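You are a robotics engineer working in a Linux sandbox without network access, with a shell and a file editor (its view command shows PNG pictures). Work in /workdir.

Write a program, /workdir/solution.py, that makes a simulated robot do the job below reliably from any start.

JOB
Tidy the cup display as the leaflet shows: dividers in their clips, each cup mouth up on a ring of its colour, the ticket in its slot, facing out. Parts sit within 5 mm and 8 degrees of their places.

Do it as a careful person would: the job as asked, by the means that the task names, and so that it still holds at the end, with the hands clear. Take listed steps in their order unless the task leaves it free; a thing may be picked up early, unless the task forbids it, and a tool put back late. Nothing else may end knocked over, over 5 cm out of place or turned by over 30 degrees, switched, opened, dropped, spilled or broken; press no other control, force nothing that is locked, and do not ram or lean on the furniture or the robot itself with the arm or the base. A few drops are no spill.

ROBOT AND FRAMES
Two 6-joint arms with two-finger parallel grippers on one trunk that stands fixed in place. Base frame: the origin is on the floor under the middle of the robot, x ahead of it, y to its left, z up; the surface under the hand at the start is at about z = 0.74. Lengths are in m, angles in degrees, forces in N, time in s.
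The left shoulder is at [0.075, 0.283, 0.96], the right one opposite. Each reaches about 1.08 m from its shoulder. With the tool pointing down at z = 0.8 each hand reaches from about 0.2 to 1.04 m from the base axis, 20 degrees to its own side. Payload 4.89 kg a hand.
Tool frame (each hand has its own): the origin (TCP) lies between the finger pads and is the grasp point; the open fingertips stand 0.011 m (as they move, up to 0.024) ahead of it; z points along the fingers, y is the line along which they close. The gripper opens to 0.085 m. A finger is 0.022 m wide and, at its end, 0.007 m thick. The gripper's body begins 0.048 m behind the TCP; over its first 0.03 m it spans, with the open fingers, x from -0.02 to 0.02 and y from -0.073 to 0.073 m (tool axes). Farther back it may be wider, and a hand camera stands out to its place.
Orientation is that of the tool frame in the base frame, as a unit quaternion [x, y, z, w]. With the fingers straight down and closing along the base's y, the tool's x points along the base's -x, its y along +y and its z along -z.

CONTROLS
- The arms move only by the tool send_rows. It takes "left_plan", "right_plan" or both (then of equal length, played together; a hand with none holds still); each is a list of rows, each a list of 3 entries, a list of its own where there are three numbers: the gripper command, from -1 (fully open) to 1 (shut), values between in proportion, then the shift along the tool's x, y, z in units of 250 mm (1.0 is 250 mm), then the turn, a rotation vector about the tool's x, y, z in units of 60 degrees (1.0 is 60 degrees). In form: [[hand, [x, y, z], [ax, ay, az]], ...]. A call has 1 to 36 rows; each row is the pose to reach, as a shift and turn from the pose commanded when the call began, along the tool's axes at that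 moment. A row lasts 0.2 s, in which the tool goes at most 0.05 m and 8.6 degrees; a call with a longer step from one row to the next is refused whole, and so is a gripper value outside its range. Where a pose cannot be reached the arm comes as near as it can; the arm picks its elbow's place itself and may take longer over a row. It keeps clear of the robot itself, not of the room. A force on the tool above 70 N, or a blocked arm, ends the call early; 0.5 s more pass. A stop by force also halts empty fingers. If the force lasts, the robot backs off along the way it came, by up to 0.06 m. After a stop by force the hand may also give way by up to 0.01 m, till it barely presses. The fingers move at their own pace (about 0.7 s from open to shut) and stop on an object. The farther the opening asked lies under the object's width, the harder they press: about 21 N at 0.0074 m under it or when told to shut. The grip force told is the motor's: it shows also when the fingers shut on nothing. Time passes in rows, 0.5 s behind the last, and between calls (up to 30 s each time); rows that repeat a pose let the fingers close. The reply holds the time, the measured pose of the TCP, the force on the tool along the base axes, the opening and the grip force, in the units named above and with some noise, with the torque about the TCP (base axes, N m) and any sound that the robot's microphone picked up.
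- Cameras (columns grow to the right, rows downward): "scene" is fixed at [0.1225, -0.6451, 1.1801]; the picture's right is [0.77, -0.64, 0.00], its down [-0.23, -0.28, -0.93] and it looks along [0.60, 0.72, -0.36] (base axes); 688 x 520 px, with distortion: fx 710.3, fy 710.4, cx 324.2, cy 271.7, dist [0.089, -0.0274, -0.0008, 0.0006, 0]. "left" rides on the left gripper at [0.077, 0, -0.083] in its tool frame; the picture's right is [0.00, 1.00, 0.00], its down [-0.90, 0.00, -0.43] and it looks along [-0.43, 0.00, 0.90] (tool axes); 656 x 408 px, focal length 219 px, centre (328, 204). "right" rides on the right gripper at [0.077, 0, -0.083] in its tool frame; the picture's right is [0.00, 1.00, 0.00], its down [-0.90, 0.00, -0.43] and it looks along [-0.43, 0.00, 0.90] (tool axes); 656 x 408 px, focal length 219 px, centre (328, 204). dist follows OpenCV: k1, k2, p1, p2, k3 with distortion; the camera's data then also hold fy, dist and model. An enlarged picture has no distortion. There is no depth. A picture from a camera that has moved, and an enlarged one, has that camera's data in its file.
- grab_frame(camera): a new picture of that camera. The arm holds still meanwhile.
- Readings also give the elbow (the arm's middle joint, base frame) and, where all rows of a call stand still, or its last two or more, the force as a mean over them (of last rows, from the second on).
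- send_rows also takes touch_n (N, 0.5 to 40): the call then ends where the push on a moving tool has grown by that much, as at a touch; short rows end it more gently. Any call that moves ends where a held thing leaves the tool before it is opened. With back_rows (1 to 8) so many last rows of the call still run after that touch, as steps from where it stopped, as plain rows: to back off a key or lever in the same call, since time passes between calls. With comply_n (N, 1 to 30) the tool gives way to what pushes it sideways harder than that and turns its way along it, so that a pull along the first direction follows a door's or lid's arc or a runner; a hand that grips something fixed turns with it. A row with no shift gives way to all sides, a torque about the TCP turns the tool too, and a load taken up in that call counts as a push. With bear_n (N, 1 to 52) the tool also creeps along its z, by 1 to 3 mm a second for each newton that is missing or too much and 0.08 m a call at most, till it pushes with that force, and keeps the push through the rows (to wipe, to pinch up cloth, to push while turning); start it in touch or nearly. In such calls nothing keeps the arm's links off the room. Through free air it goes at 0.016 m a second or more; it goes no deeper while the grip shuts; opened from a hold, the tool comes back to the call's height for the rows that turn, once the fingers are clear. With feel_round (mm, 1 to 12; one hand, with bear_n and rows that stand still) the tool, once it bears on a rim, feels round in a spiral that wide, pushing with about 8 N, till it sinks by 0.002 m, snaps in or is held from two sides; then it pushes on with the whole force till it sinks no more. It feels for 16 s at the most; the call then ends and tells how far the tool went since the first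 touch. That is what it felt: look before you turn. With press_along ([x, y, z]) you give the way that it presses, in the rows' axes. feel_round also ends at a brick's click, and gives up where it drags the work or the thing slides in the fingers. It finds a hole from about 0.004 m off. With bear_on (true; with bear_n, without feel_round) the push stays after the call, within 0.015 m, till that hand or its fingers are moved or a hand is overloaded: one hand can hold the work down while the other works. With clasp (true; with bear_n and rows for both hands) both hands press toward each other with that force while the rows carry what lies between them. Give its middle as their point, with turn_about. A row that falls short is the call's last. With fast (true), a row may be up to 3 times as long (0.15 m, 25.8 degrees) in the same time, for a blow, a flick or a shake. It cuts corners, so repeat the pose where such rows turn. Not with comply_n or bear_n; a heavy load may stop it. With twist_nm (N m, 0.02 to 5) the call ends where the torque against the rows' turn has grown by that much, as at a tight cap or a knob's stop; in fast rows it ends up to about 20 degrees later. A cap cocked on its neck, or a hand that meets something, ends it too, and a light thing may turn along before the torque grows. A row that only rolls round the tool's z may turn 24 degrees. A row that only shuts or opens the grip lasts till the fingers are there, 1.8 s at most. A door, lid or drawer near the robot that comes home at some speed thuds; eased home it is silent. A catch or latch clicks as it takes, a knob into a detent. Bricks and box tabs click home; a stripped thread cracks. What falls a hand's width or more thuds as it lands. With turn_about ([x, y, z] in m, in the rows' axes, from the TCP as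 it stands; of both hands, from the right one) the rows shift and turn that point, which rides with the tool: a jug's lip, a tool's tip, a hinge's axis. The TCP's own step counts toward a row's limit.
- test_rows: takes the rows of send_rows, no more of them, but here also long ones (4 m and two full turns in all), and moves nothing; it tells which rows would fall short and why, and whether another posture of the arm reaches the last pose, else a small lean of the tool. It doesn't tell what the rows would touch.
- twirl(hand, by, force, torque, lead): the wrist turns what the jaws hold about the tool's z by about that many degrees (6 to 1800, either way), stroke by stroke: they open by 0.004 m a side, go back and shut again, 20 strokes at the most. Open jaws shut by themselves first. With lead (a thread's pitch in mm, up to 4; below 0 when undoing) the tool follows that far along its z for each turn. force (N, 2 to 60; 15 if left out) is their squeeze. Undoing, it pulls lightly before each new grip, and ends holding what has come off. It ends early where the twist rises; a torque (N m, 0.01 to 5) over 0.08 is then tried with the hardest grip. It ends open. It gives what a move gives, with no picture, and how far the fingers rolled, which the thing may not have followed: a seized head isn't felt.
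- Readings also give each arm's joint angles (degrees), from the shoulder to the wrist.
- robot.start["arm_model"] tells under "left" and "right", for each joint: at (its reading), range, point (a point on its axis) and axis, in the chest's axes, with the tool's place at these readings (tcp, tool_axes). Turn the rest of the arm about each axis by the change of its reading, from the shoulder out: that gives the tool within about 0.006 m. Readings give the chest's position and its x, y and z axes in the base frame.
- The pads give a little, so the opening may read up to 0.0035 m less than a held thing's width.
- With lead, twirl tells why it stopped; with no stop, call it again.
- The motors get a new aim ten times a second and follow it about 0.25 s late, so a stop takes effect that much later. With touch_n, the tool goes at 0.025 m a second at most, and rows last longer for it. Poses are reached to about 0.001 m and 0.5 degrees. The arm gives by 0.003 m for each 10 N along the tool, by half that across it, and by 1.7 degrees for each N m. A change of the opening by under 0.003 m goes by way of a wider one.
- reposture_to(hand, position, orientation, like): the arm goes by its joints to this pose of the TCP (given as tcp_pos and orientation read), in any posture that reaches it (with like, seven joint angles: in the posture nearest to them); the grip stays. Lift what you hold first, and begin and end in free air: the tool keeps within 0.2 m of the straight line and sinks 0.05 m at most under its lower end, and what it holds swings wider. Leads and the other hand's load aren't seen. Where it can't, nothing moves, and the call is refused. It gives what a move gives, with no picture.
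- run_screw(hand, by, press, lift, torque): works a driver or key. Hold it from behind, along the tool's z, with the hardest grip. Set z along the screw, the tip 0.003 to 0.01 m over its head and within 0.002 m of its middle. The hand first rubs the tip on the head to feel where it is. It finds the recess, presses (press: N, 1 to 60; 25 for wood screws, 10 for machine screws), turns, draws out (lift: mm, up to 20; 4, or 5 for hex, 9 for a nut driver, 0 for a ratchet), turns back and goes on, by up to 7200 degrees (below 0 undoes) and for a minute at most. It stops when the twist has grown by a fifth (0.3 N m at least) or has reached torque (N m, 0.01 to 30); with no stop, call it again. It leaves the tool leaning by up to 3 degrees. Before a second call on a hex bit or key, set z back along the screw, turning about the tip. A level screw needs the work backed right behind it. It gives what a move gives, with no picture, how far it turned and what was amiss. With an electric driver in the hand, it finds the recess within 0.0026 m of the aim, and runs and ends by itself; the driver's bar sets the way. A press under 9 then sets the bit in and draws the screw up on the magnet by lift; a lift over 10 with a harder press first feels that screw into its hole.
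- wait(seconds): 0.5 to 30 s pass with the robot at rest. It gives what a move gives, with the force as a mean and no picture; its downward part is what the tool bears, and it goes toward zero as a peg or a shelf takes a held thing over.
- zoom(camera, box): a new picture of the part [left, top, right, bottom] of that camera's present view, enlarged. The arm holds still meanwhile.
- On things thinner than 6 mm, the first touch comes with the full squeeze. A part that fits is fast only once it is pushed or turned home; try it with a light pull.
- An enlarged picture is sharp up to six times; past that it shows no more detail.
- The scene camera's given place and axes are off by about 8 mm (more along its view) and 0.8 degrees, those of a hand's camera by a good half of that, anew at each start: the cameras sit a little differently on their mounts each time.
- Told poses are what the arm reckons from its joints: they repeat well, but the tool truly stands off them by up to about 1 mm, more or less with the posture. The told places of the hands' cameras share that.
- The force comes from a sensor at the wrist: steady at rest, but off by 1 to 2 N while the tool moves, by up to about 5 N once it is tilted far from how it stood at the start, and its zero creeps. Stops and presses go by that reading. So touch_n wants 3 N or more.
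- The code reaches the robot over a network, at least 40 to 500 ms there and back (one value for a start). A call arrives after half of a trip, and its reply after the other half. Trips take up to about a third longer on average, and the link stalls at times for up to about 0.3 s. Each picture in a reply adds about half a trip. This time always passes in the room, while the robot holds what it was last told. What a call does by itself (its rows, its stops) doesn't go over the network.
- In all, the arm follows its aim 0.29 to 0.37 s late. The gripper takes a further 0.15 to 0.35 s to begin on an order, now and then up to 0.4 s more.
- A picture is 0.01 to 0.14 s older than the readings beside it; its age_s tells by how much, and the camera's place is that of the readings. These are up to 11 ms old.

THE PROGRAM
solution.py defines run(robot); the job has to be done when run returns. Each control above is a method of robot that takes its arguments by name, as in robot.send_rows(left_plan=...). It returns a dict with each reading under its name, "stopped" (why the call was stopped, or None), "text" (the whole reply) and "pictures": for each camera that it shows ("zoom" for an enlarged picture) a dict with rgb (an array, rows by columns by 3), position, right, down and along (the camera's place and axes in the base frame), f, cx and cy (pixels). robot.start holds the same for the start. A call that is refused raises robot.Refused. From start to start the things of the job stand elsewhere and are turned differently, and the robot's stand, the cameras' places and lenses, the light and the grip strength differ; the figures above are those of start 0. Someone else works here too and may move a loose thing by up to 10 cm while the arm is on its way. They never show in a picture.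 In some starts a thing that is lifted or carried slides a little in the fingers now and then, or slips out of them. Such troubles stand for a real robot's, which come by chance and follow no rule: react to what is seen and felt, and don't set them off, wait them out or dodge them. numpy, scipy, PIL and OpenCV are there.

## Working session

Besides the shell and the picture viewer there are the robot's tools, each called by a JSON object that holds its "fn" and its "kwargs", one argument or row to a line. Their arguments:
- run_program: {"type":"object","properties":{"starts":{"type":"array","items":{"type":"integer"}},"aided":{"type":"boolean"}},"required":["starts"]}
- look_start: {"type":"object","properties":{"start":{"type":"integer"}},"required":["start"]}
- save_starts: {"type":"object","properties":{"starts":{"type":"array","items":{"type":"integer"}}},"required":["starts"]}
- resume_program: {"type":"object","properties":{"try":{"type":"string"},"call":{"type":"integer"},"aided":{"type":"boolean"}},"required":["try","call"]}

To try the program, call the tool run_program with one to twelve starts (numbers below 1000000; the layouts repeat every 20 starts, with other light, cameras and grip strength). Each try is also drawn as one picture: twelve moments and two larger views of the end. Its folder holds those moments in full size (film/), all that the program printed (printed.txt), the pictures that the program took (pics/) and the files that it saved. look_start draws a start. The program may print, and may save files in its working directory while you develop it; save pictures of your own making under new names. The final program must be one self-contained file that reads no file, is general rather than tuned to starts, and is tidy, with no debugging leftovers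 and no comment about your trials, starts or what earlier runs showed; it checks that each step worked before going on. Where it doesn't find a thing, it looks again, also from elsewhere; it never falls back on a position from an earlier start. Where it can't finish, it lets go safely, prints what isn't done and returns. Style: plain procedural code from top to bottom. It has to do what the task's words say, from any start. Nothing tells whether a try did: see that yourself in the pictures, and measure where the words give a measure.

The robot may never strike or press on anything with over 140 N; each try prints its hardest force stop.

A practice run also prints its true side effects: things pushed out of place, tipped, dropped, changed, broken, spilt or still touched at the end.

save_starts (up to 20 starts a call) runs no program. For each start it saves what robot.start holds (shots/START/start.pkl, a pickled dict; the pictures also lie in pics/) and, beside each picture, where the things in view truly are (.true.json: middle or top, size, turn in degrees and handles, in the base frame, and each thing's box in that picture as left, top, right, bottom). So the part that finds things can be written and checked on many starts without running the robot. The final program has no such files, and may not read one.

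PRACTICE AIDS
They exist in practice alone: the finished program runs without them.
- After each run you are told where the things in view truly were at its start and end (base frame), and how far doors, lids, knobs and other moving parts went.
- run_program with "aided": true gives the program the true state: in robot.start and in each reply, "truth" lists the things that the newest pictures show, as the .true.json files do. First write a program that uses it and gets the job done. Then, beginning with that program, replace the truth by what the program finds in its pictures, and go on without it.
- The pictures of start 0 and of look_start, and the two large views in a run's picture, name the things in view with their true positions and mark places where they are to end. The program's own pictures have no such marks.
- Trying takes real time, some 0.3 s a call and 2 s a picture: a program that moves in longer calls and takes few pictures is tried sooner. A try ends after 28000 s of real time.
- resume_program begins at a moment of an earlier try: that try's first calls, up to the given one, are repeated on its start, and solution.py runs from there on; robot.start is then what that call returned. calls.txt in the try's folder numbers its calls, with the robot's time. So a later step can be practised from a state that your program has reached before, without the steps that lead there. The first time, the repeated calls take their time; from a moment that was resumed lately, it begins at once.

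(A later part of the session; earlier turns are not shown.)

```bash
cd /workdir; cat src/p2_vision.py
```

```text
# ---------------------------------------------------------------- pictures

def camera(view):
    return view.tool @ CAMERA @ S.mount[view.hand]


def project(view, points):
    """The pixels of points, and how far ahead of the camera they lie."""
    pose = camera(view)
    local = (points - pose[:3, 3]) @ pose[:3, :3]
    depth = np.maximum(local[..., 2], 1e-3)
    return local[..., :2] / depth[..., None] * view.f + view.centre, depth


def pixel(image, pixels):
    rows, columns = image.shape
    return image[np.clip(pixels[..., 1] + 0.5, 0, rows - 1).astype(int),
                 np.clip(pixels[..., 0] + 0.5, 0, columns - 1).astype(int)]


def view_of(hand, picture, within=np.inf):
    """A picture as maps of light and of each colour, with the part that the robot leaves free up to that depth."""
    axes = np.array([picture["right"], picture["down"], picture["along"]]).T
    pose = tool(hand)
    pose[:3, :3] = Rotation.from_matrix(axes @ CAMERA[:3, :3].T).as_matrix()
    view = SimpleNamespace(hand=hand, tool=pose, f=picture["f"], centre=np.array([picture["cx"], picture["cy"]]) - 0.5)
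    rgb = cv2.GaussianBlur(picture["rgb"].astype(np.float32) + 1, (0, 0), 0.6)
    free = np.ones(rgb.shape[:2], np.uint8)
    balls = np.vstack([placed(pose, gripper_balls(opening(hand))[:-4]),
                       robot_balls(OTHER[hand], tool(OTHER[hand]), opening(OTHER[hand]))])
    for centre, depth, radius in zip(*project(view, balls[:, :3]), balls[:, 3]):
        if radius + 0.015 < depth < within and length(centre - view.centre) < 2.5 * view.f:
            cv2.circle(free, tuple(centre.round().astype(int).tolist()), int((radius + 0.002) / depth * view.f), 0, -1)
    beside = cv2.erode(free, np.ones((61, 61))) == 0
    black = cv2.dilate(np.uint8(beside & (rgb.max(2) < 0.25 * np.percentile(rgb, 80))), np.ones((5, 5)))
    view.free = np.pad(((free > 0) & (black == 0))[3:-3, 3:-3], 3)
    if hand not in S.white:
        plain = rgb[view.free & (rgb.min(2) > 0.7 * rgb.max(2))]
        S.white[hand] = np.median(plain[plain[:, 1] > np.median(plain[:, 1])], axis=0)
    rgb = rgb / S.white[hand]
    hue, saturation, value = cv2.split(cv2.cvtColor(rgb, cv2.COLOR_RGB2HSV))
    view.maps, view.shows = {"light": np.log(rgb.mean(2) + 0.05) * 0.6, "dark": -rgb.min(2)}, {}
    for colour, (middle, spread) in HUES.items():
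        match = np.clip((spread - abs(wrapped(hue - middle))) / 5 + 0.5, 0, 1)
        view.maps[colour] = match * saturation * value
        view.shows[colour] = np.uint8((match > 0.5) & (saturation > 0.35) & (value > 0.1))
    return view


def look(hand, target=None):
    """A new view. Given a target, the parts of the robot behind it don't count as in the way."""
    within = np.inf if target is None else (inverse(tool(hand) @ CAMERA) @ target.pose)[2, 3] - 0.005
    return view_of(hand, S.robot.grab_frame(camera=hand)["pictures"][hand], within)


def in_sight(view, points, solids=()):
    """Which points lie in the free part of the picture with none of the solids before them."""
    clear = pixel(view.free, project(view, points)[0])
    for solid in solids:
        eye = (camera(view)[:3, 3] - solid.pose[:3, 3]) @ solid.pose[:3, :3]
        rays = (points - solid.pose[:3, 3]) @ solid.pose[:3, :3] - eye + 1e-9
        near, far = (-solid.half - eye) / rays, (solid.half - eye) / rays
        enter, leave = np.minimum(near, far).max(-1), np.maximum(near, far).min(-1)
        clear = clear & ~((enter < leave) & (enter < 0.995) & (leave > 0))
    return clear


# ---------------------------------------------------------------- fitting outlines to edges

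def cup_outline(cup, eye):
    """Edges as (map, points, their direction, the side on which the map is lower)."""
    edges = []
    off_axis, cone = length(eye[:2]), cup_radius(eye[2])
    if off_axis - cone > 0.15 * length(eye):
        span = np.degrees(np.arccos(np.clip(cone / off_axis, -1, 1)))
        heights = np.linspace(-0.02, 0.022, 8)
        for side in (-1, 1):
            out = toward(heading(eye) + side * span)
            edges.append((cup.colour, np.outer(cup_radius(heights), out) + np.outer(heights, UP), UP + 0.1 * out, out))
        out = toward(heading(eye) + np.linspace(-0.75, 0.75, 10) * span)
        overhang = 0.0012 * np.clip(eye[2] / off_axis, 0, 2)
        for height, side in ((CUP_PRINT[0], -1), (CUP_PRINT[1] - overhang, 1)):
            edges.append((cup.colour, out * cup_radius(height) + height * UP, np.cross(UP, out), side * UP))
    if eye[2] - CUP_HALF > 0.35 * length(eye):
        out = toward(np.arange(0, 360, 6))
        edges.append(("light", out * (CUP_RIM - 0.0023) + (CUP_HALF - 0.0008) * UP, np.cross(UP, out), -out))
    return edges


def plate_outline(plate, eye):
    half, axes, edges = PLATE_HALF[plate.kind], np.eye(3), []
    for (a, b), sign_a, sign_b in product(((0, 1), (0, 2), (1, 2)), (-1, 1), (-1, 1)):
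        if (sign_a * eye[a] > half[a]) != (sign_b * eye[b] > half[b]):
            along, out = axes[3 - a - b], sign_a * axes[a] + sign_b * axes[b]
            shares = np.linspace(-0.85, 0.85, int(np.clip(along @ half * 800, 2, 20)))
            edges.append(("red", (out + np.outer(shares, along)) * half, along, out))
    return edges


def shelf_outline(shelf, eye):
    out = toward(np.arange(0, 360, 15))
    return [("dark", ring + out * radius, np.cross(UP, out), side * out)
            for ring in RINGS for radius, side in zip(RING_RADII, (-1, 1))]


def find_edges(view, thing, reach, solids):
    """Seeks the thing's outline within reach of where it is expected.

    Gives the outline's points in the thing's frame, for each the normal of the plane through the
    camera and the edge found, in the camera's frame, and whether an edge was there at all.
    """
    outline = {"cup": cup_outline, "shelf": shelf_outline}.get(thing.kind, plate_outline)
    found = [np.zeros((0, 7))]
    for name, points, along, out in outline(thing, (inverse(thing.pose) @ camera(view))[:3, 3]):
        pixels, depth = project(view, carried(thing.pose, points))
        tangent = unit(project(view, carried(thing.pose, points + 1e-4 * along))[0] - pixels)
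        normal = tangent[:, ::-1] * [1, -1]
        normal *= np.sign(((project(view, carried(thing.pose, points + 1e-4 * out))[0] - pixels) * normal).sum(1))[:, None]
        span = float(np.clip(reach * view.f / np.median(depth), 2, 40))
        offsets = np.arange(-int(2 * span) - 2, int(2 * span) + 3) / 2
        spots = pixels[:, None] + normal[:, None] * offsets[:, None]
        profile = sum(ndimage.map_coordinates(view.maps[name], (spots + side * tangent[:, None]).T[::-1], order=1).T
                      for side in (-1, 0, 1)) / 3
        drop = -ndimage.gaussian_filter1d(profile, 1.2, axis=1, order=1, mode="nearest") * 2
        peaks = (drop[:, 1:-1] > drop[:, :-2]) & (drop[:, 1:-1] >= drop[:, 2:]) & pixel(view.free, spots[:, 1:-1])
        strength = drop[:, 1:-1] * peaks
        best = (strength * np.exp(-(offsets[1:-1] / span) ** 2)).argmax(1)
        before, peak, after = (drop[np.arange(len(best)), best + k] for k in range(3))
        offset = offsets[best + 1] + np.clip((after - before) / (4 * (2 * peak - before - after) + 1e-9), -0.25, 0.25)
        ray = np.c_[(pixels + normal * offset[:, None] - view.centre) / view.f, np.ones(len(best))]
        plane = unit(np.cross(ray, np.c_[tangent, np.zeros(len(best))]))
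        there = strength[np.arange(len(best)), best] > 0.02
        found.append(np.c_[points, plane, there][in_sight(view, carried(thing.pose, points), solids)])
    found = np.vstack(found)
    return found[:, :3], found[:, 3:6], found[:, 6] > 0


def edge_misses(view, pose, points, planes):
    """How far the points lie off their edges, in units of what a picture can tell."""
    local = carried(inverse(camera(view)) @ pose, points)
    return (local * planes).sum(1) / np.hypot(0.0004, 0.5 * local[:, 2] / view.f)


def nudge(values):
    return shift(values[:3]) @ turn(values[3:])


def fit(thing, views, play, solids=(), reaches=(0.009, 0.005, 0.0025), frame=None):
    """Moves the thing's outline onto the edges that the views show.

    play tells how far it may shift along and turn about the axes of the frame, which are the
    base's unless given. Returns the fitted thing, with the share of its outline that was seen.
    """
    thing = SimpleNamespace(**vars(thing))
    frame = shift(thing.pose[:3, 3]) if frame is None else frame
    start, free = inverse(frame) @ thing.pose, np.flatnonzero(play)
    scales = np.diag(play)[free]
    values = np.zeros(len(free))
    for reach in reaches:
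        edges = [(view, *find_edges(view, thing, reach, solids)) for view in views]

        def misses(trial):
            pose = frame @ nudge(trial @ scales) @ start
            return np.concatenate([edge_misses(view, pose, points[there], planes[there])
                                   for view, points, planes, there in edges] + [trial])

        for _ in range(3 if len(free) else 0):
            now = misses(values)
            slopes = np.array([(misses(values + 1e-3 * axis) - now) / 1e-3 for axis in np.eye(len(free))])
            weights = 1 / (1 + (now * 0.002 / reach) ** 2)
            weights[-len(free):] = 1
            values = values - np.linalg.solve(slopes * weights @ slopes.T, slopes * weights @ now)
        thing.pose = frame @ nudge(values @ scales) @ start
    hits = np.concatenate([there & (abs(edge_misses(view, thing.pose, points, planes)) < 2)
                           for view, points, planes, there in edges])
    thing.expected, thing.seen = len(hits), hits.sum() / max(len(hits), 15)
    return thing


# ---------------------------------------------------------------- finding the shelf

def plan_map(view, image, spots):
    """What an image shows at spots of the room, and whether they are in the free part of it."""
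    pixels = project(view, spots)[0]
    return pixel(image, pixels), pixel(view.free, pixels)


def tally(views, masks, spots):
    """For each spot, in how many views it falls on the mask, and in how many on their free part."""
    counts = np.zeros((2,) + spots.shape[:-1], np.float32)
    for view, mask in zip(views, masks):
        shown, free = plan_map(view, mask, spots)
        counts += shown * free, free
    return counts


def search_shelf(view):
    """The shelf by its nine rings, but for which side is its front. None if they don't show."""
    cell = 0.002
    spots = grid(np.arange(0.2, 1.15, cell), np.arange(-0.6, 0.6, cell), [S.table + FLOOR])[:, :, 0]
    radius = length(grid(np.arange(-15, 16), np.arange(-15, 16))) * cell
    ring = np.float32(np.exp(-((radius - np.mean(RING_RADII)) / 0.003) ** 2))
    shade, free = plan_map(view, view.maps["dark"], spots)
    likeness = np.pad(cv2.matchTemplate(shade, ring, cv2.TM_CCOEFF_NORMED), 15) * free
    likeness = cv2.dilate(likeness, np.ones((3, 3))) * 0.8 + 0.2 * likeness
    best = (0.72, None)
    for yaw in range(-45, 45, 2):
        steps = np.round(carried(about("z", yaw), RINGS)[:, :2] / cell).astype(int)
        total = sum(np.roll(likeness, -step, (0, 1)) for step in steps) / len(RINGS)
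        if total.max() > best[0]:
            best = (total.max(), shift(spots[np.unravel_index(total.argmax(), total.shape)]) @ about("z", yaw))
    if best[1] is None:
        return None
    shelf = SimpleNamespace(kind="shelf", pose=best[1], likeness=best[0])
    return fit(shelf, [view], [0.01, 0.01, 0, 0, 0, 3], reaches=(0.006, 0.003))


def face_shelf(views):
    """Turns the shelf's frame by quarters till the ticket's dark holder lies at its front."""
    sides = S.shelf.pose @ about("z", np.arange(4) * 90)
    holder = grid([SLOT_X - 0.003, SLOT_X + 0.003], np.linspace(-0.03, 0.03, 9), [SLOT_DEPTH]).reshape(-1, 3)
    shades = [plan_map(view, view.maps["dark"], carried(sides, holder)) for view in views]
    darkness = sum(((shade + 1) * free).sum(1) for shade, free in shades) / (sum(free.sum(1) for _, free in shades) + 1e-9)
    S.shelf.pose = sides[darkness.argmax()]


def ring_colours(views):
    circle = toward(np.arange(0, 360, 10)) * np.mean(RING_RADII)
    spots = carried(S.shelf.pose, RINGS[:, None] + circle)
    amounts = [sum(plan_map(view, view.maps[colour] * view.free, spots)[0].sum(1) for view in views) for colour in CUP_COLOURS]
    return [CUP_COLOURS[index] for index in np.argmax(amounts, axis=0)]


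def calibrate(views):
    """Finds how the two cameras sit on their mounts, together with the shelf's pose."""
    start, values = S.shelf.pose, np.zeros(16)
    scales = np.array([0.01, 0.01, 0.005, 3] + 2 * [0.005, 0.005, 0.008, 0.7, 0.7, 0.7])

    def adopt(trial):
        real = trial * scales
        S.shelf.pose = start @ shift(real[:3]) @ about("z", real[3])
        S.mount = {"left": nudge(real[4:10]), "right": nudge(real[10:])}

    def misses(trial, edges):
        adopt(trial)
        return np.concatenate([edge_misses(view, S.shelf.pose, points[there], planes[there])
                               for view, points, planes, there in edges] + [trial])

    for reach in (0.01, 0.008, 0.005, 0.003, 0.002):
        edges = [(view, *find_edges(view, S.shelf, reach, ())) for view in views]
        values = least_squares(misses, values, args=(edges,), loss="soft_l1", f_scale=reach * 300, max_nfev=12).x
        adopt(values)
    S.table = S.shelf.pose[2, 3] - FLOOR
    return np.median(abs(misses(values, edges)))


def shelf_solids():
    return [solid_box(S.shelf.pose, low, high) for low, high in SHELF_PARTS]


# ---------------------------------------------------------------- finding the leaflet

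def find_leaflet(views):
    """The leaning plane behind the shelf on which the pictures of all views agree, as a frame at its foot."""
    prints = [cv2.GaussianBlur(view.maps["light"], (0, 0), 2) - cv2.GaussianBlur(view.maps["light"], (0, 0), 6) for view in views]
    x, y = S.shelf.pose[:2, 3]
    sheet = grid([0], np.arange(-0.42, 0.42, 0.005), np.arange(0.08, LEAFLET_LENGTH, 0.005))[0]

    def frame(values):
        return shift([values[0] / 100, y, S.table]) @ about("z", values[1]) @ about("y", values[2])

    def agreement(values):
        shades, free = np.array([plan_map(view, image, carried(frame(values), sheet)) for view, image in zip(views, prints)]).swapaxes(0, 1)
        shades = np.clip(shades, -0.05, 0.05) * free
        columns = (shades.sum(0) ** 2 - (shades ** 2).sum(0)).sum(1) / ((free.sum(0) ** 2).sum(1) + 50)
        return np.convolve(columns, np.ones(round(LEAFLET_WIDTH / 0.005)), "same")

    foot = max(np.arange(x * 100 + 10, x * 100 + 40, 0.7), key=lambda foot: agreement([foot, 0, 30]).max())
    simplex = np.array([foot, 0, 30]) + np.vstack([np.zeros(3), np.diag([0.5, 2, 2])])
    values = minimize(lambda trial: -agreement(trial).max(), simplex[0], method="Nelder-Mead",
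                      options={"initial_simplex": simplex, "maxfev": 60}).x
    middle = sheet[agreement(values).argmax(), 0, 1]
    return frame(values) @ shift([0, middle, 0])


# ---------------------------------------------------------------- finding the dividers and the ticket

def search_rack(kind, views, obstacles):
    """Thin red plates of this kind that stand in the rack, the best first."""
    cell, half = 0.002, PLATE_HALF[kind]
    top = S.table + RACK_FLOOR + 2 * half[2]
    spots = grid(np.arange(0.3, 1.05, cell), np.arange(-0.7, 0.7, cell), [top - 0.006, top + 0.008])
    shown, free = tally(views, [cv2.dilate(view.shows["red"], np.ones((3, 3))) for view in views], spots)
    red = np.float32(0.5 ** (free - shown) * (free > 1))
    reach = int(half[0] / cell) + 10
    offsets = grid(np.arange(-reach, reach + 1), np.arange(-reach, reach + 1), [0])[:, :, 0] * cell
    best, best_yaw, plates = np.zeros(spots.shape[:2]), np.zeros(spots.shape[:2]), []
    for yaw in range(-90, 90, 3):
        along, across = abs(offsets @ toward(yaw)), abs(offsets @ toward(yaw + 90))
        line = (along < half[0]) & (across < 0.0015)
        flanks = (along < half[0]) & (abs(across - 0.011) < 0.0015)
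        ends = (abs(along - half[0] - 0.01) < 0.007) & (across < 0.0015)
        kernel = line / line.sum() - flanks / flanks.sum() - 0.5 * ends / ends.sum()
        score = cv2.filter2D(red[..., 0], -1, kernel) - cv2.filter2D(red[..., 1], -1, line / line.sum())
        best, best_yaw = np.maximum(best, score), np.where(score > best, yaw, best_yaw)
    while best.max() > 0.2 and len(plates) < 3:
        index = np.unravel_index(best.argmax(), best.shape)
        pose = shift([*spots[index][0, :2], top - half[2]]) @ about("z", best_yaw[index])
        plates.append(SimpleNamespace(kind=kind, pose=pose, read=kind == "divider"))
        local = abs(carried(inverse(pose), spots[:, :, 0]))
        best[(local[..., 0] < 2 * half[0]) & (local[..., 1] < 0.025)] = 0
    return [fit(plate, views, [0.01, 0.01, 0.0001, 0.5, 0.1, 3],
                obstacles + rack_under(plate) + [solid_of(other) for other in plates if other is not plate]) for plate in plates]


def rack_under(plate):
    half = PLATE_HALF[plate.kind]
    foot = shift([*plate.pose[:2, 3], S.table]) @ about("z", heading(plate.pose[:3, 0]))
    return [solid_box(foot, [-half[0] - beyond, -wide, 0], [half[0] + beyond, wide, high])
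            for beyond, wide, high in ((0.002, 0.0048, 0.026), (0.02, 0.024, RACK_FLOOR))]


def unexplained_red(view):
    """The red of a view with the print filled in, and the part of the view that no cup or known plate covers."""
    red = ndimage.binary_fill_holes(view.shows["red"])
    telling = np.uint8(view.free & (red | (sum(view.shows[colour] for colour in CUP_COLOURS) == 0)))
    for plate in S.things:
        corners, depth = project(view, carried(plate.pose, grid([-1, 1], [-1, 1], [-1, 1]).reshape(-1, 3) * (solid_of(plate).half + 0.002)))
        if plate.kind != "cup" and depth.min() > 0.03:
            cv2.fillConvexPoly(telling, cv2.convexHull(np.int32(corners)), 0)
    return red & (telling > 0), telling > 0


def plate_likeness(kind, poses, views, masks):
    """How well plates at the poses explain the red: 1 if it is all over their faces and nowhere round them."""
    face = grid(np.linspace(-1, 1, 7), [0], np.linspace(-1, 1, 4)).reshape(-1, 3)
    border = face[abs(face).max(1) > 0.99]
    points = carried(poses, np.vstack([face * (PLATE_HALF[kind] - 0.004), border * (PLATE_HALF[kind] + 0.006)]))
    sums = np.zeros((2, 2, len(poses)))
    for view, (red, telling) in zip(views, masks):
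        rays, pixels = camera(view)[:3, 3] - poses[:, :3, 3], project(view, points)[0]
        weights = pixel(telling, pixels) * (abs((unit(rays) * poses[:, :3, 1]).sum(1)) * (0.3 / length(rays)) ** 2)[:, None]
        shown = pixel(red, pixels) * weights
        for part, columns in enumerate((slice(len(face)), slice(len(face), None))):
            sums[part] += shown[:, columns].sum(1), weights[:, columns].sum(1)
    return sums[0, 0] / (sums[0, 1] + 3) - (sums[1, 0] + 1) / (sums[1, 1] + 3)


def search_fallen(kind, views, obstacles):
    """A plate of this kind in any pose besides the known ones, or None."""
    masks = [unexplained_red(view) for view in views]
    spots = grid(np.arange(0.25, 1.1, 0.012), np.arange(-0.6, 0.6, 0.012), S.table + np.arange(0.004, 0.1, 0.017)).reshape(-1, 3)
    shown, free = np.sum([[plan_map(view, image, spots)[0] for image in mask] for view, mask in zip(views, masks)], axis=0)
    share = shown / (free + 1) * (np.min([distance_to(solid, spots) for solid in S.fixed], axis=0) > 0.005)
    turns = (about("z", np.arange(0, 180, 15))[:, None] @ about("x", [0, 45, 70, 90, 110, 135])).reshape(-1, 4, 4)
    poses = shift(S.chance.choice(spots[share >= 0.6 * share.max()], 9000)) @ S.chance.choice(turns, 9000)
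    for spread in np.geomspace(1, 0.1, 9):
        scores = plate_likeness(kind, poses, views, masks)
        best = poses[np.argsort(-scores)[:30]]
        steps = S.chance.normal(size=(30, 30, 6)) * spread * np.repeat([0.008, 0.7 / length(PLATE_HALF[kind])], 3)
        poses = np.concatenate([best, (best @ shift(steps[..., :3]) @ turn(steps[..., 3:])).reshape(-1, 4, 4)])
    plate = fit_plate(SimpleNamespace(kind=kind, pose=best[0], read=False), views, obstacles)
    return plate if scores.max() > 0.45 and plate.seen > 0.6 else None


def fit_plate(plate, views, obstacles, play=(0.005, 0.005, 0.005, 5, 5, 5)):
    return fit(plate, views, play, obstacles, reaches=(0.006, 0.004, 0.0025), frame=plate.pose)


def read_print(plate, views, obstacles):
    """Turns the plate's frame so that z points to its top and y out of a printed face, if the views show that.

    A divider has a border along its foot, the ticket a line of letters under its top.
    """
    (x, y, _), (height, clear) = PLATE_HALF[plate.kind], PRINT_LINE[plate.kind]
    poses = plate.pose @ turn([[0, 0, 0], [0, 180, 0], [0, 0, 180], [180, 0, 0]])
    points = carried(poses[:, None], grid(np.arange(-0.8 * x, 0.8 * x, 0.001), [y], height + np.array([-0.0015, 0, 0.0015]))[:, 0])
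    sums = np.zeros((2, len(poses)))
    for view in views:
        rays, shade = camera(view)[:3, 3] - poses[:, :3, 3], plan_map(view, view.maps["light"], points)[0]
        sharpness = np.maximum((unit(rays) * poses[:, :3, 1]).sum(1), 0) * (0.22 / length(rays)) ** 2
        weights = in_sight(view, points, obstacles) * sharpness[:, None, None] ** 2
        marks = np.minimum(abs(shade - ndimage.median_filter(shade, (1, 13, 1))), 0.06)
        sums += (marks * weights).mean((1, 2)), weights.mean((1, 2))
    contrast = sums[0] / (sums[1] + 0.02)
    best = contrast.argmax()
    if contrast[best] > max(clear, 2 * contrast[best ^ 1]):
        plate.pose, plate.read = poses[best], True


# ---------------------------------------------------------------- finding the cups

def resting_poses(floor):
    """A cup upright, upside down, and lying every way round, over the origin."""
    lying = raised(about("z", np.arange(0, 360, 20)) @ about("y", CUP_LYING[0]), CUP_LYING[1])
    return raised(np.concatenate([raised(about("y", [0, 180]), CUP_HALF), lying]), floor)


def cup_likeness(colour, poses, views):
    """How well cups at the poses explain the colour: 1 if it is all over their walls and nowhere beside."""
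    out = toward(np.arange(0, 360, 36))
    wall = np.vstack([out * cup_radius(z) + z * UP for z in (-0.019, 0.002, 0.022)])
    normals = np.vstack([out] * 3)
    halo = wall + 0.007 * normals
    ends = np.vstack([out[::2] * 0.65 * cup_radius(z) + z * UP for z in (-0.034, 0.034)])
    points = carried(poses, np.vstack([wall, halo, ends]))
    sums = np.zeros((2, 2, len(poses)))
    for view in views:
        eye = np.einsum("ni,nij->nj", camera(view)[:3, 3] - poses[:, :3, 3], poses[:, :3, :3])
        facing = unit(eye) @ (normals - 0.1 * UP).T
        weights = np.c_[np.maximum(facing, 0), 0.5 * (abs(facing) < 0.4), unit(eye)[:, 2:] * np.sign(ends[:, 2]) > -0.1]
        pixels = project(view, points)[0]
        others = sum(view.shows[name] for name in HUES if name != colour)
        weights = weights * pixel(view.free & (others < 0.5), pixels) * (0.3 / length(eye))[:, None] ** 2
        shown = pixel(view.shows[colour], pixels) * weights
        for part, columns in enumerate((slice(len(wall)), slice(len(wall), None))):
            sums[part] += shown[:, columns].sum(1), weights[:, columns].sum(1)
    return sums[0, 0] / (sums[0, 1] + 3) - sums[1, 0] / (sums[1, 1] + 3)


def floor_under(spots):
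    local = carried(inverse(S.shelf.pose), np.asarray(spots))
    low, high = SHELF_PARTS[0]
    return S.table + FLOOR * ((local[..., :2] > low[:2]) & (local[..., :2] < high[:2])).all(-1)


def fit_cup(cup, views, obstacles=(), **options):
    """Fits a cup that rests as it did before."""
    upright = abs(cup.pose[2, 2]) > 0.95
    return fit(cup, views, [0.01, 0.01, 0, 0, 0, 0 if upright else 15], obstacles, **options)


def settle_cup(cup, views, obstacles):
    """Fits a cup in any pose, and takes it as at rest on its floor if it very nearly is."""
    cup = fit_cup(cup, views, obstacles, reaches=(0.012, 0.008))
    free = fit(cup, views, [0.01, 0.01, 0.005, 10, 10, 10], obstacles)
    x, y, z = free.pose[:3, 3]
    rests = resting_poses(floor_under([[x, y, z]])[0])[:3]
    rests = shift([x, y, 0]) @ about("z", heading(free.pose[:3, 2])) @ rests
    rest = rests[abs(tilt(rests) - tilt(free.pose)).argmin()]
    if abs(tilt(rest) - tilt(free.pose)) > 7 or abs(rest[2, 3] - z) > 0.004:
        free.pose = shift([x, y, z]) @ about("z", heading(free.pose[:3, 2])) @ about("y", tilt(free.pose))
        return free
    free.pose = rest
    return fit_cup(free, views, obstacles, reaches=(0.004, 0.0025))


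def search_cups(colour, views, count, known):
    """Up to count cups of this colour besides the known things."""
    spots = grid(np.arange(0.25, 1.12, 0.009), np.arange(-0.6, 0.7, 0.009), [S.table + 0.022]).reshape(-1, 3)
    blobs = [cv2.dilate(cv2.erode(view.shows[colour], np.ones((3, 3))), np.ones((9, 9))) for view in views]
    shown, free = tally(views, blobs, spots)
    spots = spots[shown > 0.25 * free + 0.3]
    poses = (shift(np.c_[spots[:, :2], floor_under(spots)])[:, None] @ resting_poses(0)).reshape(-1, 4, 4)
    scores = np.concatenate([cup_likeness(colour, poses[first:first + 4000], views) for first in range(0, len(poses) + 1, 4000)])
    cups = []
    obstacles = shelf_solids() + [solid_of(thing) for thing in known]
    for thing in known:
        scores[distance_to(solid_of(thing), poses[:, :3, 3]) < 0.012] = 0
    while len(cups) < count and scores.max(initial=0) > 0.25:
        near = length(poses[:, :3, 3] - poses[scores.argmax(), :3, 3]) < 0.04
        best = poses[scores.argmax()]
        askew = poses[(scores * near * (abs(poses[:, :3, 2] @ best[:3, 2]) < 0.6)).argmax()]
        flipped = poses[(scores * near * (poses[:, :3, 2] @ best[:3, 2] < -0.85)).argmax()]
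        fits = [settle_cup(SimpleNamespace(kind="cup", colour=colour, pose=pose), views, obstacles) for pose in (best, askew, flipped)]
        cup = max(fits, key=lambda cup: cup.seen + cup_likeness(colour, cup.pose[None], views)[0])
        scores[near] = 0
        if cup.seen > 0.45 and all(length(cup.pose[:3, 3] - other.pose[:3, 3]) > 0.03 for other in cups):
            cups.append(cup)
    return cups
```

```bash
cd /workdir; cat src/p3_plan.py
```

```text
# ---------------------------------------------------------------- getting about

def solids(*left_out):
    """All that the robot has to keep clear of."""
    things = [thing for thing in S.things if not any(thing is other for other in left_out)]
    table = solid_box(np.eye(4), [0.1, -2, 0], [2, 2, S.table])
    return [table] + S.fixed + S.racks + (shelf_solids() if S.shelf else []) + [solid_of(thing) for thing in things]


def route(hand, goal, vias, winding, load, obstacles):
    """A path over the vias that keeps just high enough, with its cost. None if there is none."""
    start, end = tool_values(tool(hand)), tool_values(goal)
    end[5] = start[5] + wrapped(end[5] - start[5]) + 360 * winding
    corners = np.array([start[:2], *vias, end[:2]])
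    marks = np.r_[0, np.cumsum(length(np.diff(corners, axis=0)) + 1e-6)]
    count = int(max(marks[-1] / 0.025, length((end - start)[3:]) / 7)) + 2
    values = np.linspace(start, end, count)
    for axis in (0, 1):
        values[:, axis] = np.interp(np.linspace(0, marks[-1], count), marks, corners[:, axis])
    poses = tool_pose(values)
    if abs(np.diff(posture(hand, poses)[0][:, 5])).max() > 90:
        return None
    lifts = np.arange(0, 0.34, 0.015)
    ladder = raised(poses[:, None], lifts)
    balls = robot_balls(hand, ladder, max(opening(hand), S.width[hand]))
    if load is not None:
        balls = np.concatenate([balls, placed(ladder, load)], -2)
    blocked = clearance(balls, obstacles, 0.02) < 0.016
    if blocked[:, -1].any():
        return None
    needed = (blocked * (lifts + 0.015)).max(1)
    tops = ndimage.maximum_filter1d(needed, 3)
    order = np.arange(count)
    tops = (tops - 0.02 * abs(order[:, None] - order)).max(1)
    poses = raised(poses, tops)
    if not reaches(hand, poses, -4)[1:].all() or gap_between_arms(hand, poses[1:], tool(OTHER[hand])).min() < 0.01:
        return None
    return count * 0.025 + tops.sum() * 0.4, poses


def best_route(hand, goal, load=None, left_out=()):
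    obstacles = solids(*left_out)
    middle = (tool(hand)[:2, 3] + goal[:2, 3]) / 2
    detours = [[middle + offset] for offset in ([-0.12, 0], [-0.24, 0], [0, 0.15], [0, -0.15], [0.12, 0])]
    best = None
    for vias in [[]] + detours:
        for winding in (0, 1, -1):
            found = route(hand, goal, vias, winding, load, obstacles)
            if found and (best is None or found[0] < best[0]):
                best = found
        if best and best[1][:, 2, 3].max() < max(tool(hand)[2, 3], goal[2, 3]) + 0.1:
            break
    return best[1] if best else None


def free_route(hand, goal, load=None, left_out=()):
    path = best_route(hand, goal, load, left_out)
    if path is None:
        raise Trouble(f"the {hand} hand has no free way")
    return path


def travel(hand, goal):
    """Takes the empty hand over all that stands in between to the goal."""
    path = free_route(hand, goal)
    if path[0][2, 3] > tool(hand)[2, 3] + 0.002:
        move(hand, path[0])
    move(hand, *path[1:], path[-1], goal, step=0.045)


def parking(hand):
    return tool_pose([0.42, 0.5 * SIDE[hand], S.table + 0.27, 0, 0, 0])


def park(hand):
    if length((tool(hand) - parking(hand))[:3, 3]) > 0.02:
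        travel(hand, parking(hand))


def roomy(hand, poses):
    """Which poses the hand can go to with room to spare, also for the other hand to set down what it holds."""
    good = reaches(hand, poses, 3) & (gap_between_arms(hand, poses, tool(OTHER[hand])) > 0.03)
    if S.holding:
        good &= gap_between_arms(hand, poses, S.holding.goal @ S.holding.hold) > 0.035
    return good & (clearance(robot_balls(hand, poses, S.width[hand]), solids()) > 0.02)


def viewpoints(hand, target, distances):
    """The free poses whose camera has the target clear of the fingers, and from which side each sees it."""
    spin, lean_x, lean_y, aside, distance = grid(np.arange(-180, 180, 30), [-22, 0, 22], [-25, 0, 22],
                                                 [-0.8, -0.4, 0, 0.4, 0.8], distances).reshape(-1, 5).T
    sight = unit(np.c_[np.full_like(aside, -0.14), aside, np.ones_like(aside)])
    poses = shift(target) @ about("z", spin) @ TOOL_DOWN @ about("x", lean_x) @ about("y", lean_y)
    poses = poses @ shift(-CAMERA[:3, 3] - sight * distance[:, None])
    poses = poses[roomy(hand, poses)]
    return poses, unit((poses @ CAMERA)[:, :3, 3] - target)


def aim_camera(hand, target, sides, distance=0.24):
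    """Brings the hand's camera to see the target from as near to one of the sides as it can. False if it can't at all."""
    poses, seen_from = viewpoints(hand, target, [distance, 1.25 * distance])
    astray = np.degrees(np.arccos(np.clip(seen_from @ unit(np.array(sides, float)).T, -1, 1))).min(1)
    rolls = abs(posture(hand, poses)[0][:, 5] - posture(hand, tool(hand))[0][5])
    cost = astray + 0.1 * rolls + 0.15 * tilt(poses @ TOOL_DOWN) + 60 * length((poses @ CAMERA)[:, :3, 3] - target)
    for pose in poses[np.argsort(cost)[:5]]:
        if best_route(hand, pose) is not None:
            travel(hand, pose)
            return True
    return False


def look_at(hand, target, sides, distance=0.24):
    if not aim_camera(hand, target, sides, distance):
        raise Trouble(f"the {hand} hand can't get a view")
    return look(hand)


# ---------------------------------------------------------------- choosing grasps

def rim_grips():
    """Ways to pinch a cup's wall at the rim, one finger inside. Even the hardest squeeze does no harm there."""
    grips, depth = [], 0.021
    for lean, flip in product((0, -10, 10, -20, 20), (0, 180)):
        sin, cos = np.sin(np.radians(lean)), np.cos(np.radians(lean))
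        span = FINGER_WIDTH / 2 * (1 / cos + cos) + depth * abs(sin)
        inward = span ** 2 / (16 * CUP_RIM)
        aside = (depth - FINGER_WIDTH / 2 * abs(sin) / cos) * sin / 2
        wall = shift([0, cup_radius(CUP_HALF) - inward, CUP_HALF]) @ about("x", -CUP_SLOPE) @ TOOL_DOWN
        pose = wall @ shift([-aside, 0, 0]) @ about("y", lean) @ shift((depth - finger_tip(0)) * UP) @ about("z", flip)
        grips.append(SimpleNamespace(pose=pose, cost=abs(lean) * 0.1, open=0.02, shut=0, span=0))
    return grips


def body_grips(leans):
    """Ways to hold a cup gently across its body, with the tool leaning so far from its mouth."""
    grips = []
    for (depth, gap, cost), lean in product(((0.013, 0.067, 0), (0.008, 0.059, 2)), (*leans, *np.negative(leans))):
        width = 2 * cup_radius(0.002 + FINGER_WIDTH / 2 / np.sin(np.radians(abs(lean))))
        pose = shift(0.002 * UP) @ TOOL_DOWN @ about("y", lean) @ shift((depth - finger_tip(width)) * UP)
        grips.append(SimpleNamespace(pose=pose, cost=cost + abs(abs(lean) - 60) * 0.03, open=gap, span=width))
    return grips


def plate_grips(kind, shares=(0,)):
    """Ways to pinch a plate's top edge, at these shares of the way from its middle to its ends."""
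    height, width = {"divider": (0.035, 0.022), "ticket": (0.027, 0.014)}[kind]
    leans = {"divider": (0, -10, 10, -20, 20, -28, 28), "ticket": (0, -10, 10, -20, 20)}[kind]
    return [SimpleNamespace(pose=shift([share * PLATE_HALF[kind][0], 0, height]) @ TOOL_DOWN @ about("y", lean),
                            cost=abs(lean) * 0.08 + 5 * abs(share), open=width, shut=0, span=0)
            for share, lean in product(shares, leans)]


def ease(hand, poses, width, obstacles):
    """How good each pose is to come down to and go up from; -inf where that can't be done."""
    scores = np.full(len(poses), -np.inf)
    good = np.flatnonzero(reaches(hand, poses) & reaches(hand, raised(poses, 0.07)))
    balls = robot_balls(hand, raised(poses[good, None], np.array([0, 0.015, 0.035, 0.06])), width)
    gaps = clearance(balls, obstacles[1:], 0.012).min(1)
    above = (balls[..., 2] - balls[..., 3]).min((1, 2)) > S.table + 0.004
    apart = gap_between_arms(hand, raised(poses[good], 0.07), parking(OTHER[hand]))
    cramped = sum(~reaches(hand, raised(poses[good], 0.07), spare) for spare in (5, 12)) + (apart < 0.12)
    merit = 2.5 * np.log(np.maximum(gaps, 1e-4) / 0.012) - 0.6 * cramped
    scores[good] = np.where(above & (gaps > 0.0015) & (apart > 0.04), merit, -np.inf)
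    return scores


def roll_of(hand, poses):
    return posture(hand, poses)[0][..., 5]


def strain(hand, poses):
    """How far the poses are from the hand's easy way of pointing down."""
    return (tilt(poses @ TOOL_DOWN) / 60) ** 2 + 0.004 * abs(roll_of(hand, poses))


def best_transfer(thing, grips, goals, costs=0):
    """The best hand, hold and goal to take the thing to one of the goal poses. None if there is none.

    After troubles in a row the choice is shaken, so that the same way isn't tried for ever.
    """
    obstacles = solids(thing)
    spins = about("z", np.arange(0, 360, 10 if thing.kind == "cup" and abs(thing.pose[2, 2]) > 0.95 else 180))
    best = None
    for hand, grip in product(SIDE, grips):
        holds = spins @ grip.pose
        picks = ease(hand, thing.pose @ holds, grip.open, obstacles) - grip.cost - S.setbacks * S.chance.random(len(holds))
        if picks.max() <= (best.score if best else -np.inf):
            continue
        ends = goals @ (holds if thing.kind == "ticket" else holds[:1])[:, None]
        puts, rolls = np.array([ease(hand, poses, grip.open, obstacles) for poses in ends]), roll_of(hand, ends)
        turns = abs(roll_of(hand, thing.pose @ holds)[:, None] - rolls)
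        scores = picks[:, None] + puts - costs - 0.006 * turns - 0.002 * abs(rolls)
        pick, put = np.unravel_index(scores.argmax(), scores.shape)
        if scores.max() > (best.score if best else -np.inf):
            goal = ends[min(pick, len(ends) - 1), put] @ inverse(holds[pick])
            best = SimpleNamespace(score=scores.max(), thing=thing, hand=hand, grip=grip, hold=holds[pick], goal=goal, final=True)
    return best


def spun(poses, step):
    """The poses turned every way about the vertical through each."""
    poses = np.reshape(poses, (-1, 1, 4, 4))
    spots = shift(poses[..., :3, 3])
    return (spots @ about("z", np.arange(0, 360, step)) @ inverse(spots) @ poses).reshape(-1, 4, 4)


def free_spots(cup, hands, goal):
    """Spots on the table with room all round that the hands reach, and what each costs in way."""
    spots = grid(np.arange(*S.area[0], 0.025), np.arange(*S.area[1], 0.025), [S.table + CUP_HALF]).reshape(-1, 3)
    room = np.min([distance_to(solid, spots) for solid in solids(cup)[1:]], axis=0)
    way = length(spots - cup.pose[:3, 3]) + 0.6 * length(spots - goal[:3, 3])
    costs = 6 * way + 40 * np.maximum(0.1 - room, 0)
    handy = np.any([reaches(hand, raised(shift(spots) @ TOOL_DOWN, 0.1), 10) for hand in hands], axis=0)
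    costs[(room < 0.055) | ~handy] = np.inf
    chosen = []
    for index in np.argsort(costs):
        if costs[index] < np.inf and len(chosen) < 10 and (length(spots[chosen] - spots[index]) > 0.07).all():
            chosen.append(index)
    return shift(spots[chosen] * [1, 1, 0]), costs[chosen]


def ease_of_any(hands, goals, grips, cup):
    obstacles = solids(cup)
    return np.max([ease(hand, goals @ grip.pose, grip.open, obstacles) for hand, grip in product(hands, grips)], axis=0)


def plan_cup(cup, goal):
    """The next move of a cup: onto its ring if it can, else to where a hand that reaches the ring gets it."""
    plan = best_transfer(cup, rim_grips(), spun(goal, 10)) if cup.pose[2, 2] > 0.95 else None
    return plan or plan_aside(cup, [hand for hand in SIDE if ease_of_any([hand], spun(goal, 10), rim_grips(), cup).max() > -np.inf], goal)


def plan_aside(cup, hands, goal):
    """A move of a cup to a free spot that the hands reach: upright if it can, else lying."""
    upright = cup.pose[2, 2] > 0.95
    spots, costs = free_spots(cup, hands, goal)
    if not len(spots):
        return None
    standing, _, lying = (spun(spots @ rest, 30) for rest in resting_poses(S.table)[:3])
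    costs = np.repeat(costs, 12)
    leans = [lean for lean in (60, 53, 67, 46, 74, 82, 90, 100, 112, 124, 136) if abs(lean - tilt(cup.pose)) < 65]
    grips = rim_grips() if upright else body_grips(leans)
    plan = best_transfer(cup, grips, standing, costs + 4)
    if not plan and not upright:
        plan = best_transfer(cup, grips, lying, costs + 12 - ease_of_any(SIDE, lying, body_grips([46]), cup))
    if plan:
        plan.final = False
    return plan


# ---------------------------------------------------------------- choosing how to pick up a fallen plate

def edge_spots(plate, shares):
    """Frames along a plate's edges, z pointing inward and y out of its upper face, each with the way to the far edge."""
    x, _, z = PLATE_HALF[plate.kind]
    upper = about("z", 0 if plate.pose[2, 1] > 0 else 180)
    return [(upper @ about("y", angle) @ shift([share * (reach - 0.013), 0, half]) @ TOOL_DOWN, 2 * half)
            for angle, half, reach in ((0, z, x), (90, x, z), (180, z, x), (270, x, z)) for share in shares]


def edge_grip(plate, spot, across, slant, width, fingers, cost):
    """The tool at a slant to the plate, its lower pad just short of the edge. The far edge is the hinge for lifting."""
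    lower = shift([0, -PLATE_HALF[plate.kind][1], 0])
    fingers = fingers @ shift(-finger_tip(width) * UP)
    return SimpleNamespace(pose=spot @ lower @ about("x", slant) @ shift([0, width / 2 - 0.0025, 0]) @ fingers, hold=spot @ fingers,
                           hinge=spot @ lower @ shift(across * UP), slant=slant, cost=cost, open=width, shut=0, span=0)


def scoop_grips(plate):
    """Ways to pinch an edge that has room for a finger under it."""
    grips = []
    for slant, depth, skew in product((0, 20, 35, 50), (0.018, 0.012, 0.008), (0, -25, 25)):
        sunk = (depth + FINGER_WIDTH / 2 * np.sin(np.radians(abs(skew)))) * np.sin(np.radians(slant))
        width = 0.0025 + (0.008 + sunk) / np.cos(np.radians(slant))
        cost = 0.03 * slant + 0.02 * abs(skew) + 0.035 / depth
        grips += [edge_grip(plate, spot, across, slant, width, about("y", skew) @ shift(depth * UP) @ about("z", flip), cost + 6 * length(spot[:3, 3]))
                  for (spot, across), flip in product(edge_spots(plate, (0, -0.5, 0.5, -1, 1)), (0, 180))]
    return grips


def prop_grips(plate):
    """Ways to tip up a divider that lies flat: one fingertip presses on it and draws its edge against the other pad."""
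    return [edge_grip(plate, spot, across, 88.5, 0.08, shift(-0.0011 * UP) @ about("z", flip), 20 * abs(spot[0, 3]))
            for (spot, across), flip in product(edge_spots(plate, (0, -0.3, 0.3, -0.6, 0.6)), (0, 180)) if across < 0.1]


def clamp_grips(plate):
    """Ways to hold the lying ticket by two opposite edges that leave room for the other hand at its top."""
    grips = []
    for (spot, across), lean, depth in product(edge_spots(plate, (-1, 0, 1)), (0, -20, 20), (0.0014, 0.006)):
        if (across > 0.05) == (abs(spot[0, 3] * spot[2, 3]) < 1e-6):
            ahead = finger_tip(across) + FINGER_WIDTH / 2 * np.tan(np.radians(abs(lean)))
            pose = spot @ shift([0, -depth, across / 2]) @ about("x", 90) @ about("y", lean) @ shift(-ahead * UP)
            grips.append(SimpleNamespace(pose=pose, hold=pose, hinge=spot, slant=0, cost=0.05 * abs(lean) - 150 * depth - 40 * across + 6,
                                         open=across + 0.009, shut=across - 0.009, span=0))
    return grips


def swung(grip, angles):
    """How a plate moves, in its own frame, as the gripped edge goes up by the angles."""
    return grip.hinge @ about("x", angles) @ inverse(grip.hinge)


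def rated(plate, grips, hand):
    """The grips that the hand can come to along its fingers' line, as plans, the best first."""
    plans, obstacles = [], solids(plate)
    for width in {grip.open for grip in grips}:
        alike = [grip for grip in grips if grip.open == width]
        poses = plate.pose @ np.array([grip.pose for grip in alike])
        ways = poses[:, None] @ shift(np.outer([0, -0.012, -0.03, -0.06], UP))
        ways = np.concatenate([ways, raised(ways[:, -1:], 0.04), raised(ways[:, :1], 0.2)], 1)
        good = np.flatnonzero(reaches(hand, ways, 4).all(1))
        gaps = clearance(robot_balls(hand, ways[good], width), obstacles, 0.012).min(1)
        for index, gap in zip(good[gaps > -0.001], gaps[gaps > -0.001]):
            grip, pose = alike[index], poses[index]
            score = 1.5 * np.log(gap + 0.002) - grip.cost - strain(hand, pose) - S.setbacks * S.chance.random()
            plans.append(SimpleNamespace(score=score, thing=plate, hand=hand, grip=grip, hold=grip.pose, origin=None, final=False, prop=None))
    return sorted(plans, key=lambda plan: -plan.score)


def plan_propped(plate, prop):
    """How the other hand picks up a divider that is propped up as planned. None if there is no way."""
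    pose, flat = plate.pose @ swung(prop.grip, PROP_ANGLE), plate.pose
    there = pose @ prop.hold
    balls = robot_balls(prop.hand, there, prop.grip.open)
    if not reaches(prop.hand, there, 4) or clearance(balls, solids(plate)) < 0.002:
        return None
    plate.pose = pose
    plans = rated(plate, scoop_grips(plate), OTHER[prop.hand])
    plate.pose = flat
    for plan in plans[:150]:
        pick = pose @ plan.hold
        if gap_between_arms(plan.hand, pick @ shift(-0.06 * UP), there) > 0.02 < gap_between(robot_balls(plan.hand, pick, plan.grip.open), balls):
            plan.score, plan.prop = plan.score + prop.score + 4, prop
            return plan
    return None


def plan_pickup(plate):
    """The best plan to pick up a plate as it lies, or None."""
    grips = scoop_grips(plate) + (clamp_grips(plate) if plate.kind == "ticket" else [])
    plans = [plan for hand in SIDE for plan in rated(plate, grips, hand)[:1]]
    if plate.kind == "divider" and plate.pose[2, 3] < floor_under(plate.pose[None, :3, 3])[0] + 0.016:
        plans += [plan_propped(plate, prop) for hand in SIDE for prop in rated(plate, prop_grips(plate), hand)[:6]]
    return max(filter(None, plans), key=lambda plan: plan.score, default=None)


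def held_out(plan):
    """The poses in free air between the arms in which a hand can hold out its plate, and what each costs."""
    leans = np.arange(-90, 91, 22.5)
    values = grid([0.46, 0.58], [-0.12, 0, 0.12], S.table + np.array([0.28, 0.38]), leans, leans, np.arange(0, 360, 30)).reshape(-1, 6)
    tools = tool_pose(values) @ shift(-inverse(plan.hold)[:3, 3])
    tools = tools[reaches(plan.hand, tools, 12) & (tilt(tools @ TOOL_DOWN) < 95)]
    tools = tools[clearance(robot_balls(plan.hand, tools, plan.grip.open), solids(plan.thing)) > 0.04]
    return tools @ inverse(plan.hold), strain(plan.hand, tools)


def ease_of_hold(plan, goals):
    """Aims the plan at the goal that suits its hold best, and tells how well."""
    scores = ease(plan.hand, goals @ plan.hold, plan.grip.open, solids(plan.thing)) - 0.002 * abs(roll_of(plan.hand, goals @ plan.hold))
    plan.goal = goals[scores.argmax()]
    return scores.max()


def plan_handover(plan, goals):
    """How the other hand takes the held plate by its top, and poses for that, the best first. None if there is no way."""
    plate, giver, taker = plan.thing, plan.hand, OTHER[plan.hand]
    poses, costs = held_out(plan)
    leaves = reaches(giver, poses @ plan.hold @ BACK, 8)
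    poses, costs = poses[leaves], costs[leaves]
    fingers = placed(plan.hold, gripper_balls(plan.grip.open))
    options = []
    for grip, flip in product(plate_grips(plate.kind, (0, -0.4, 0.4)), (0, 180)):
        grip = SimpleNamespace(**vars(grip) | {"pose": grip.pose @ about("z", flip)})
        ways = grip.pose @ np.array([np.eye(4), shift(-0.04 * UP), BACK])
        if gap_between(placed(ways, gripper_balls(grip.open)), fingers).min() < 0.008:
            continue
        taking = SimpleNamespace(thing=plate, hand=taker, grip=grip, hold=grip.pose, origin=None, final=False)
        merit = max(ease_of_hold(taking, goals), -12) - grip.cost
        good = np.flatnonzero(reaches(taker, poses[:, None] @ ways, 12).all(1))
        picks = poses[good] @ grip.pose
        scores = merit - costs[good] - strain(taker, picks)
        gives = poses[good] @ plan.hold
        room = np.min([gap_between(arm_balls(taker, picks), arm_balls(giver, gives)) - 0.03,
                       gap_between_arms(taker, picks @ BACK, gives), gap_between_arms(giver, gives @ BACK, picks),
                       clearance(robot_balls(taker, picks @ BACK, grip.open), solids(plate))], axis=0)
        options += [(scores[k], taking, poses[good[k]]) for k in np.argsort(-scores) if room[k] > 0.025][:3]
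    return [option[1:] for option in sorted(options, key=lambda option: -option[0])]
```

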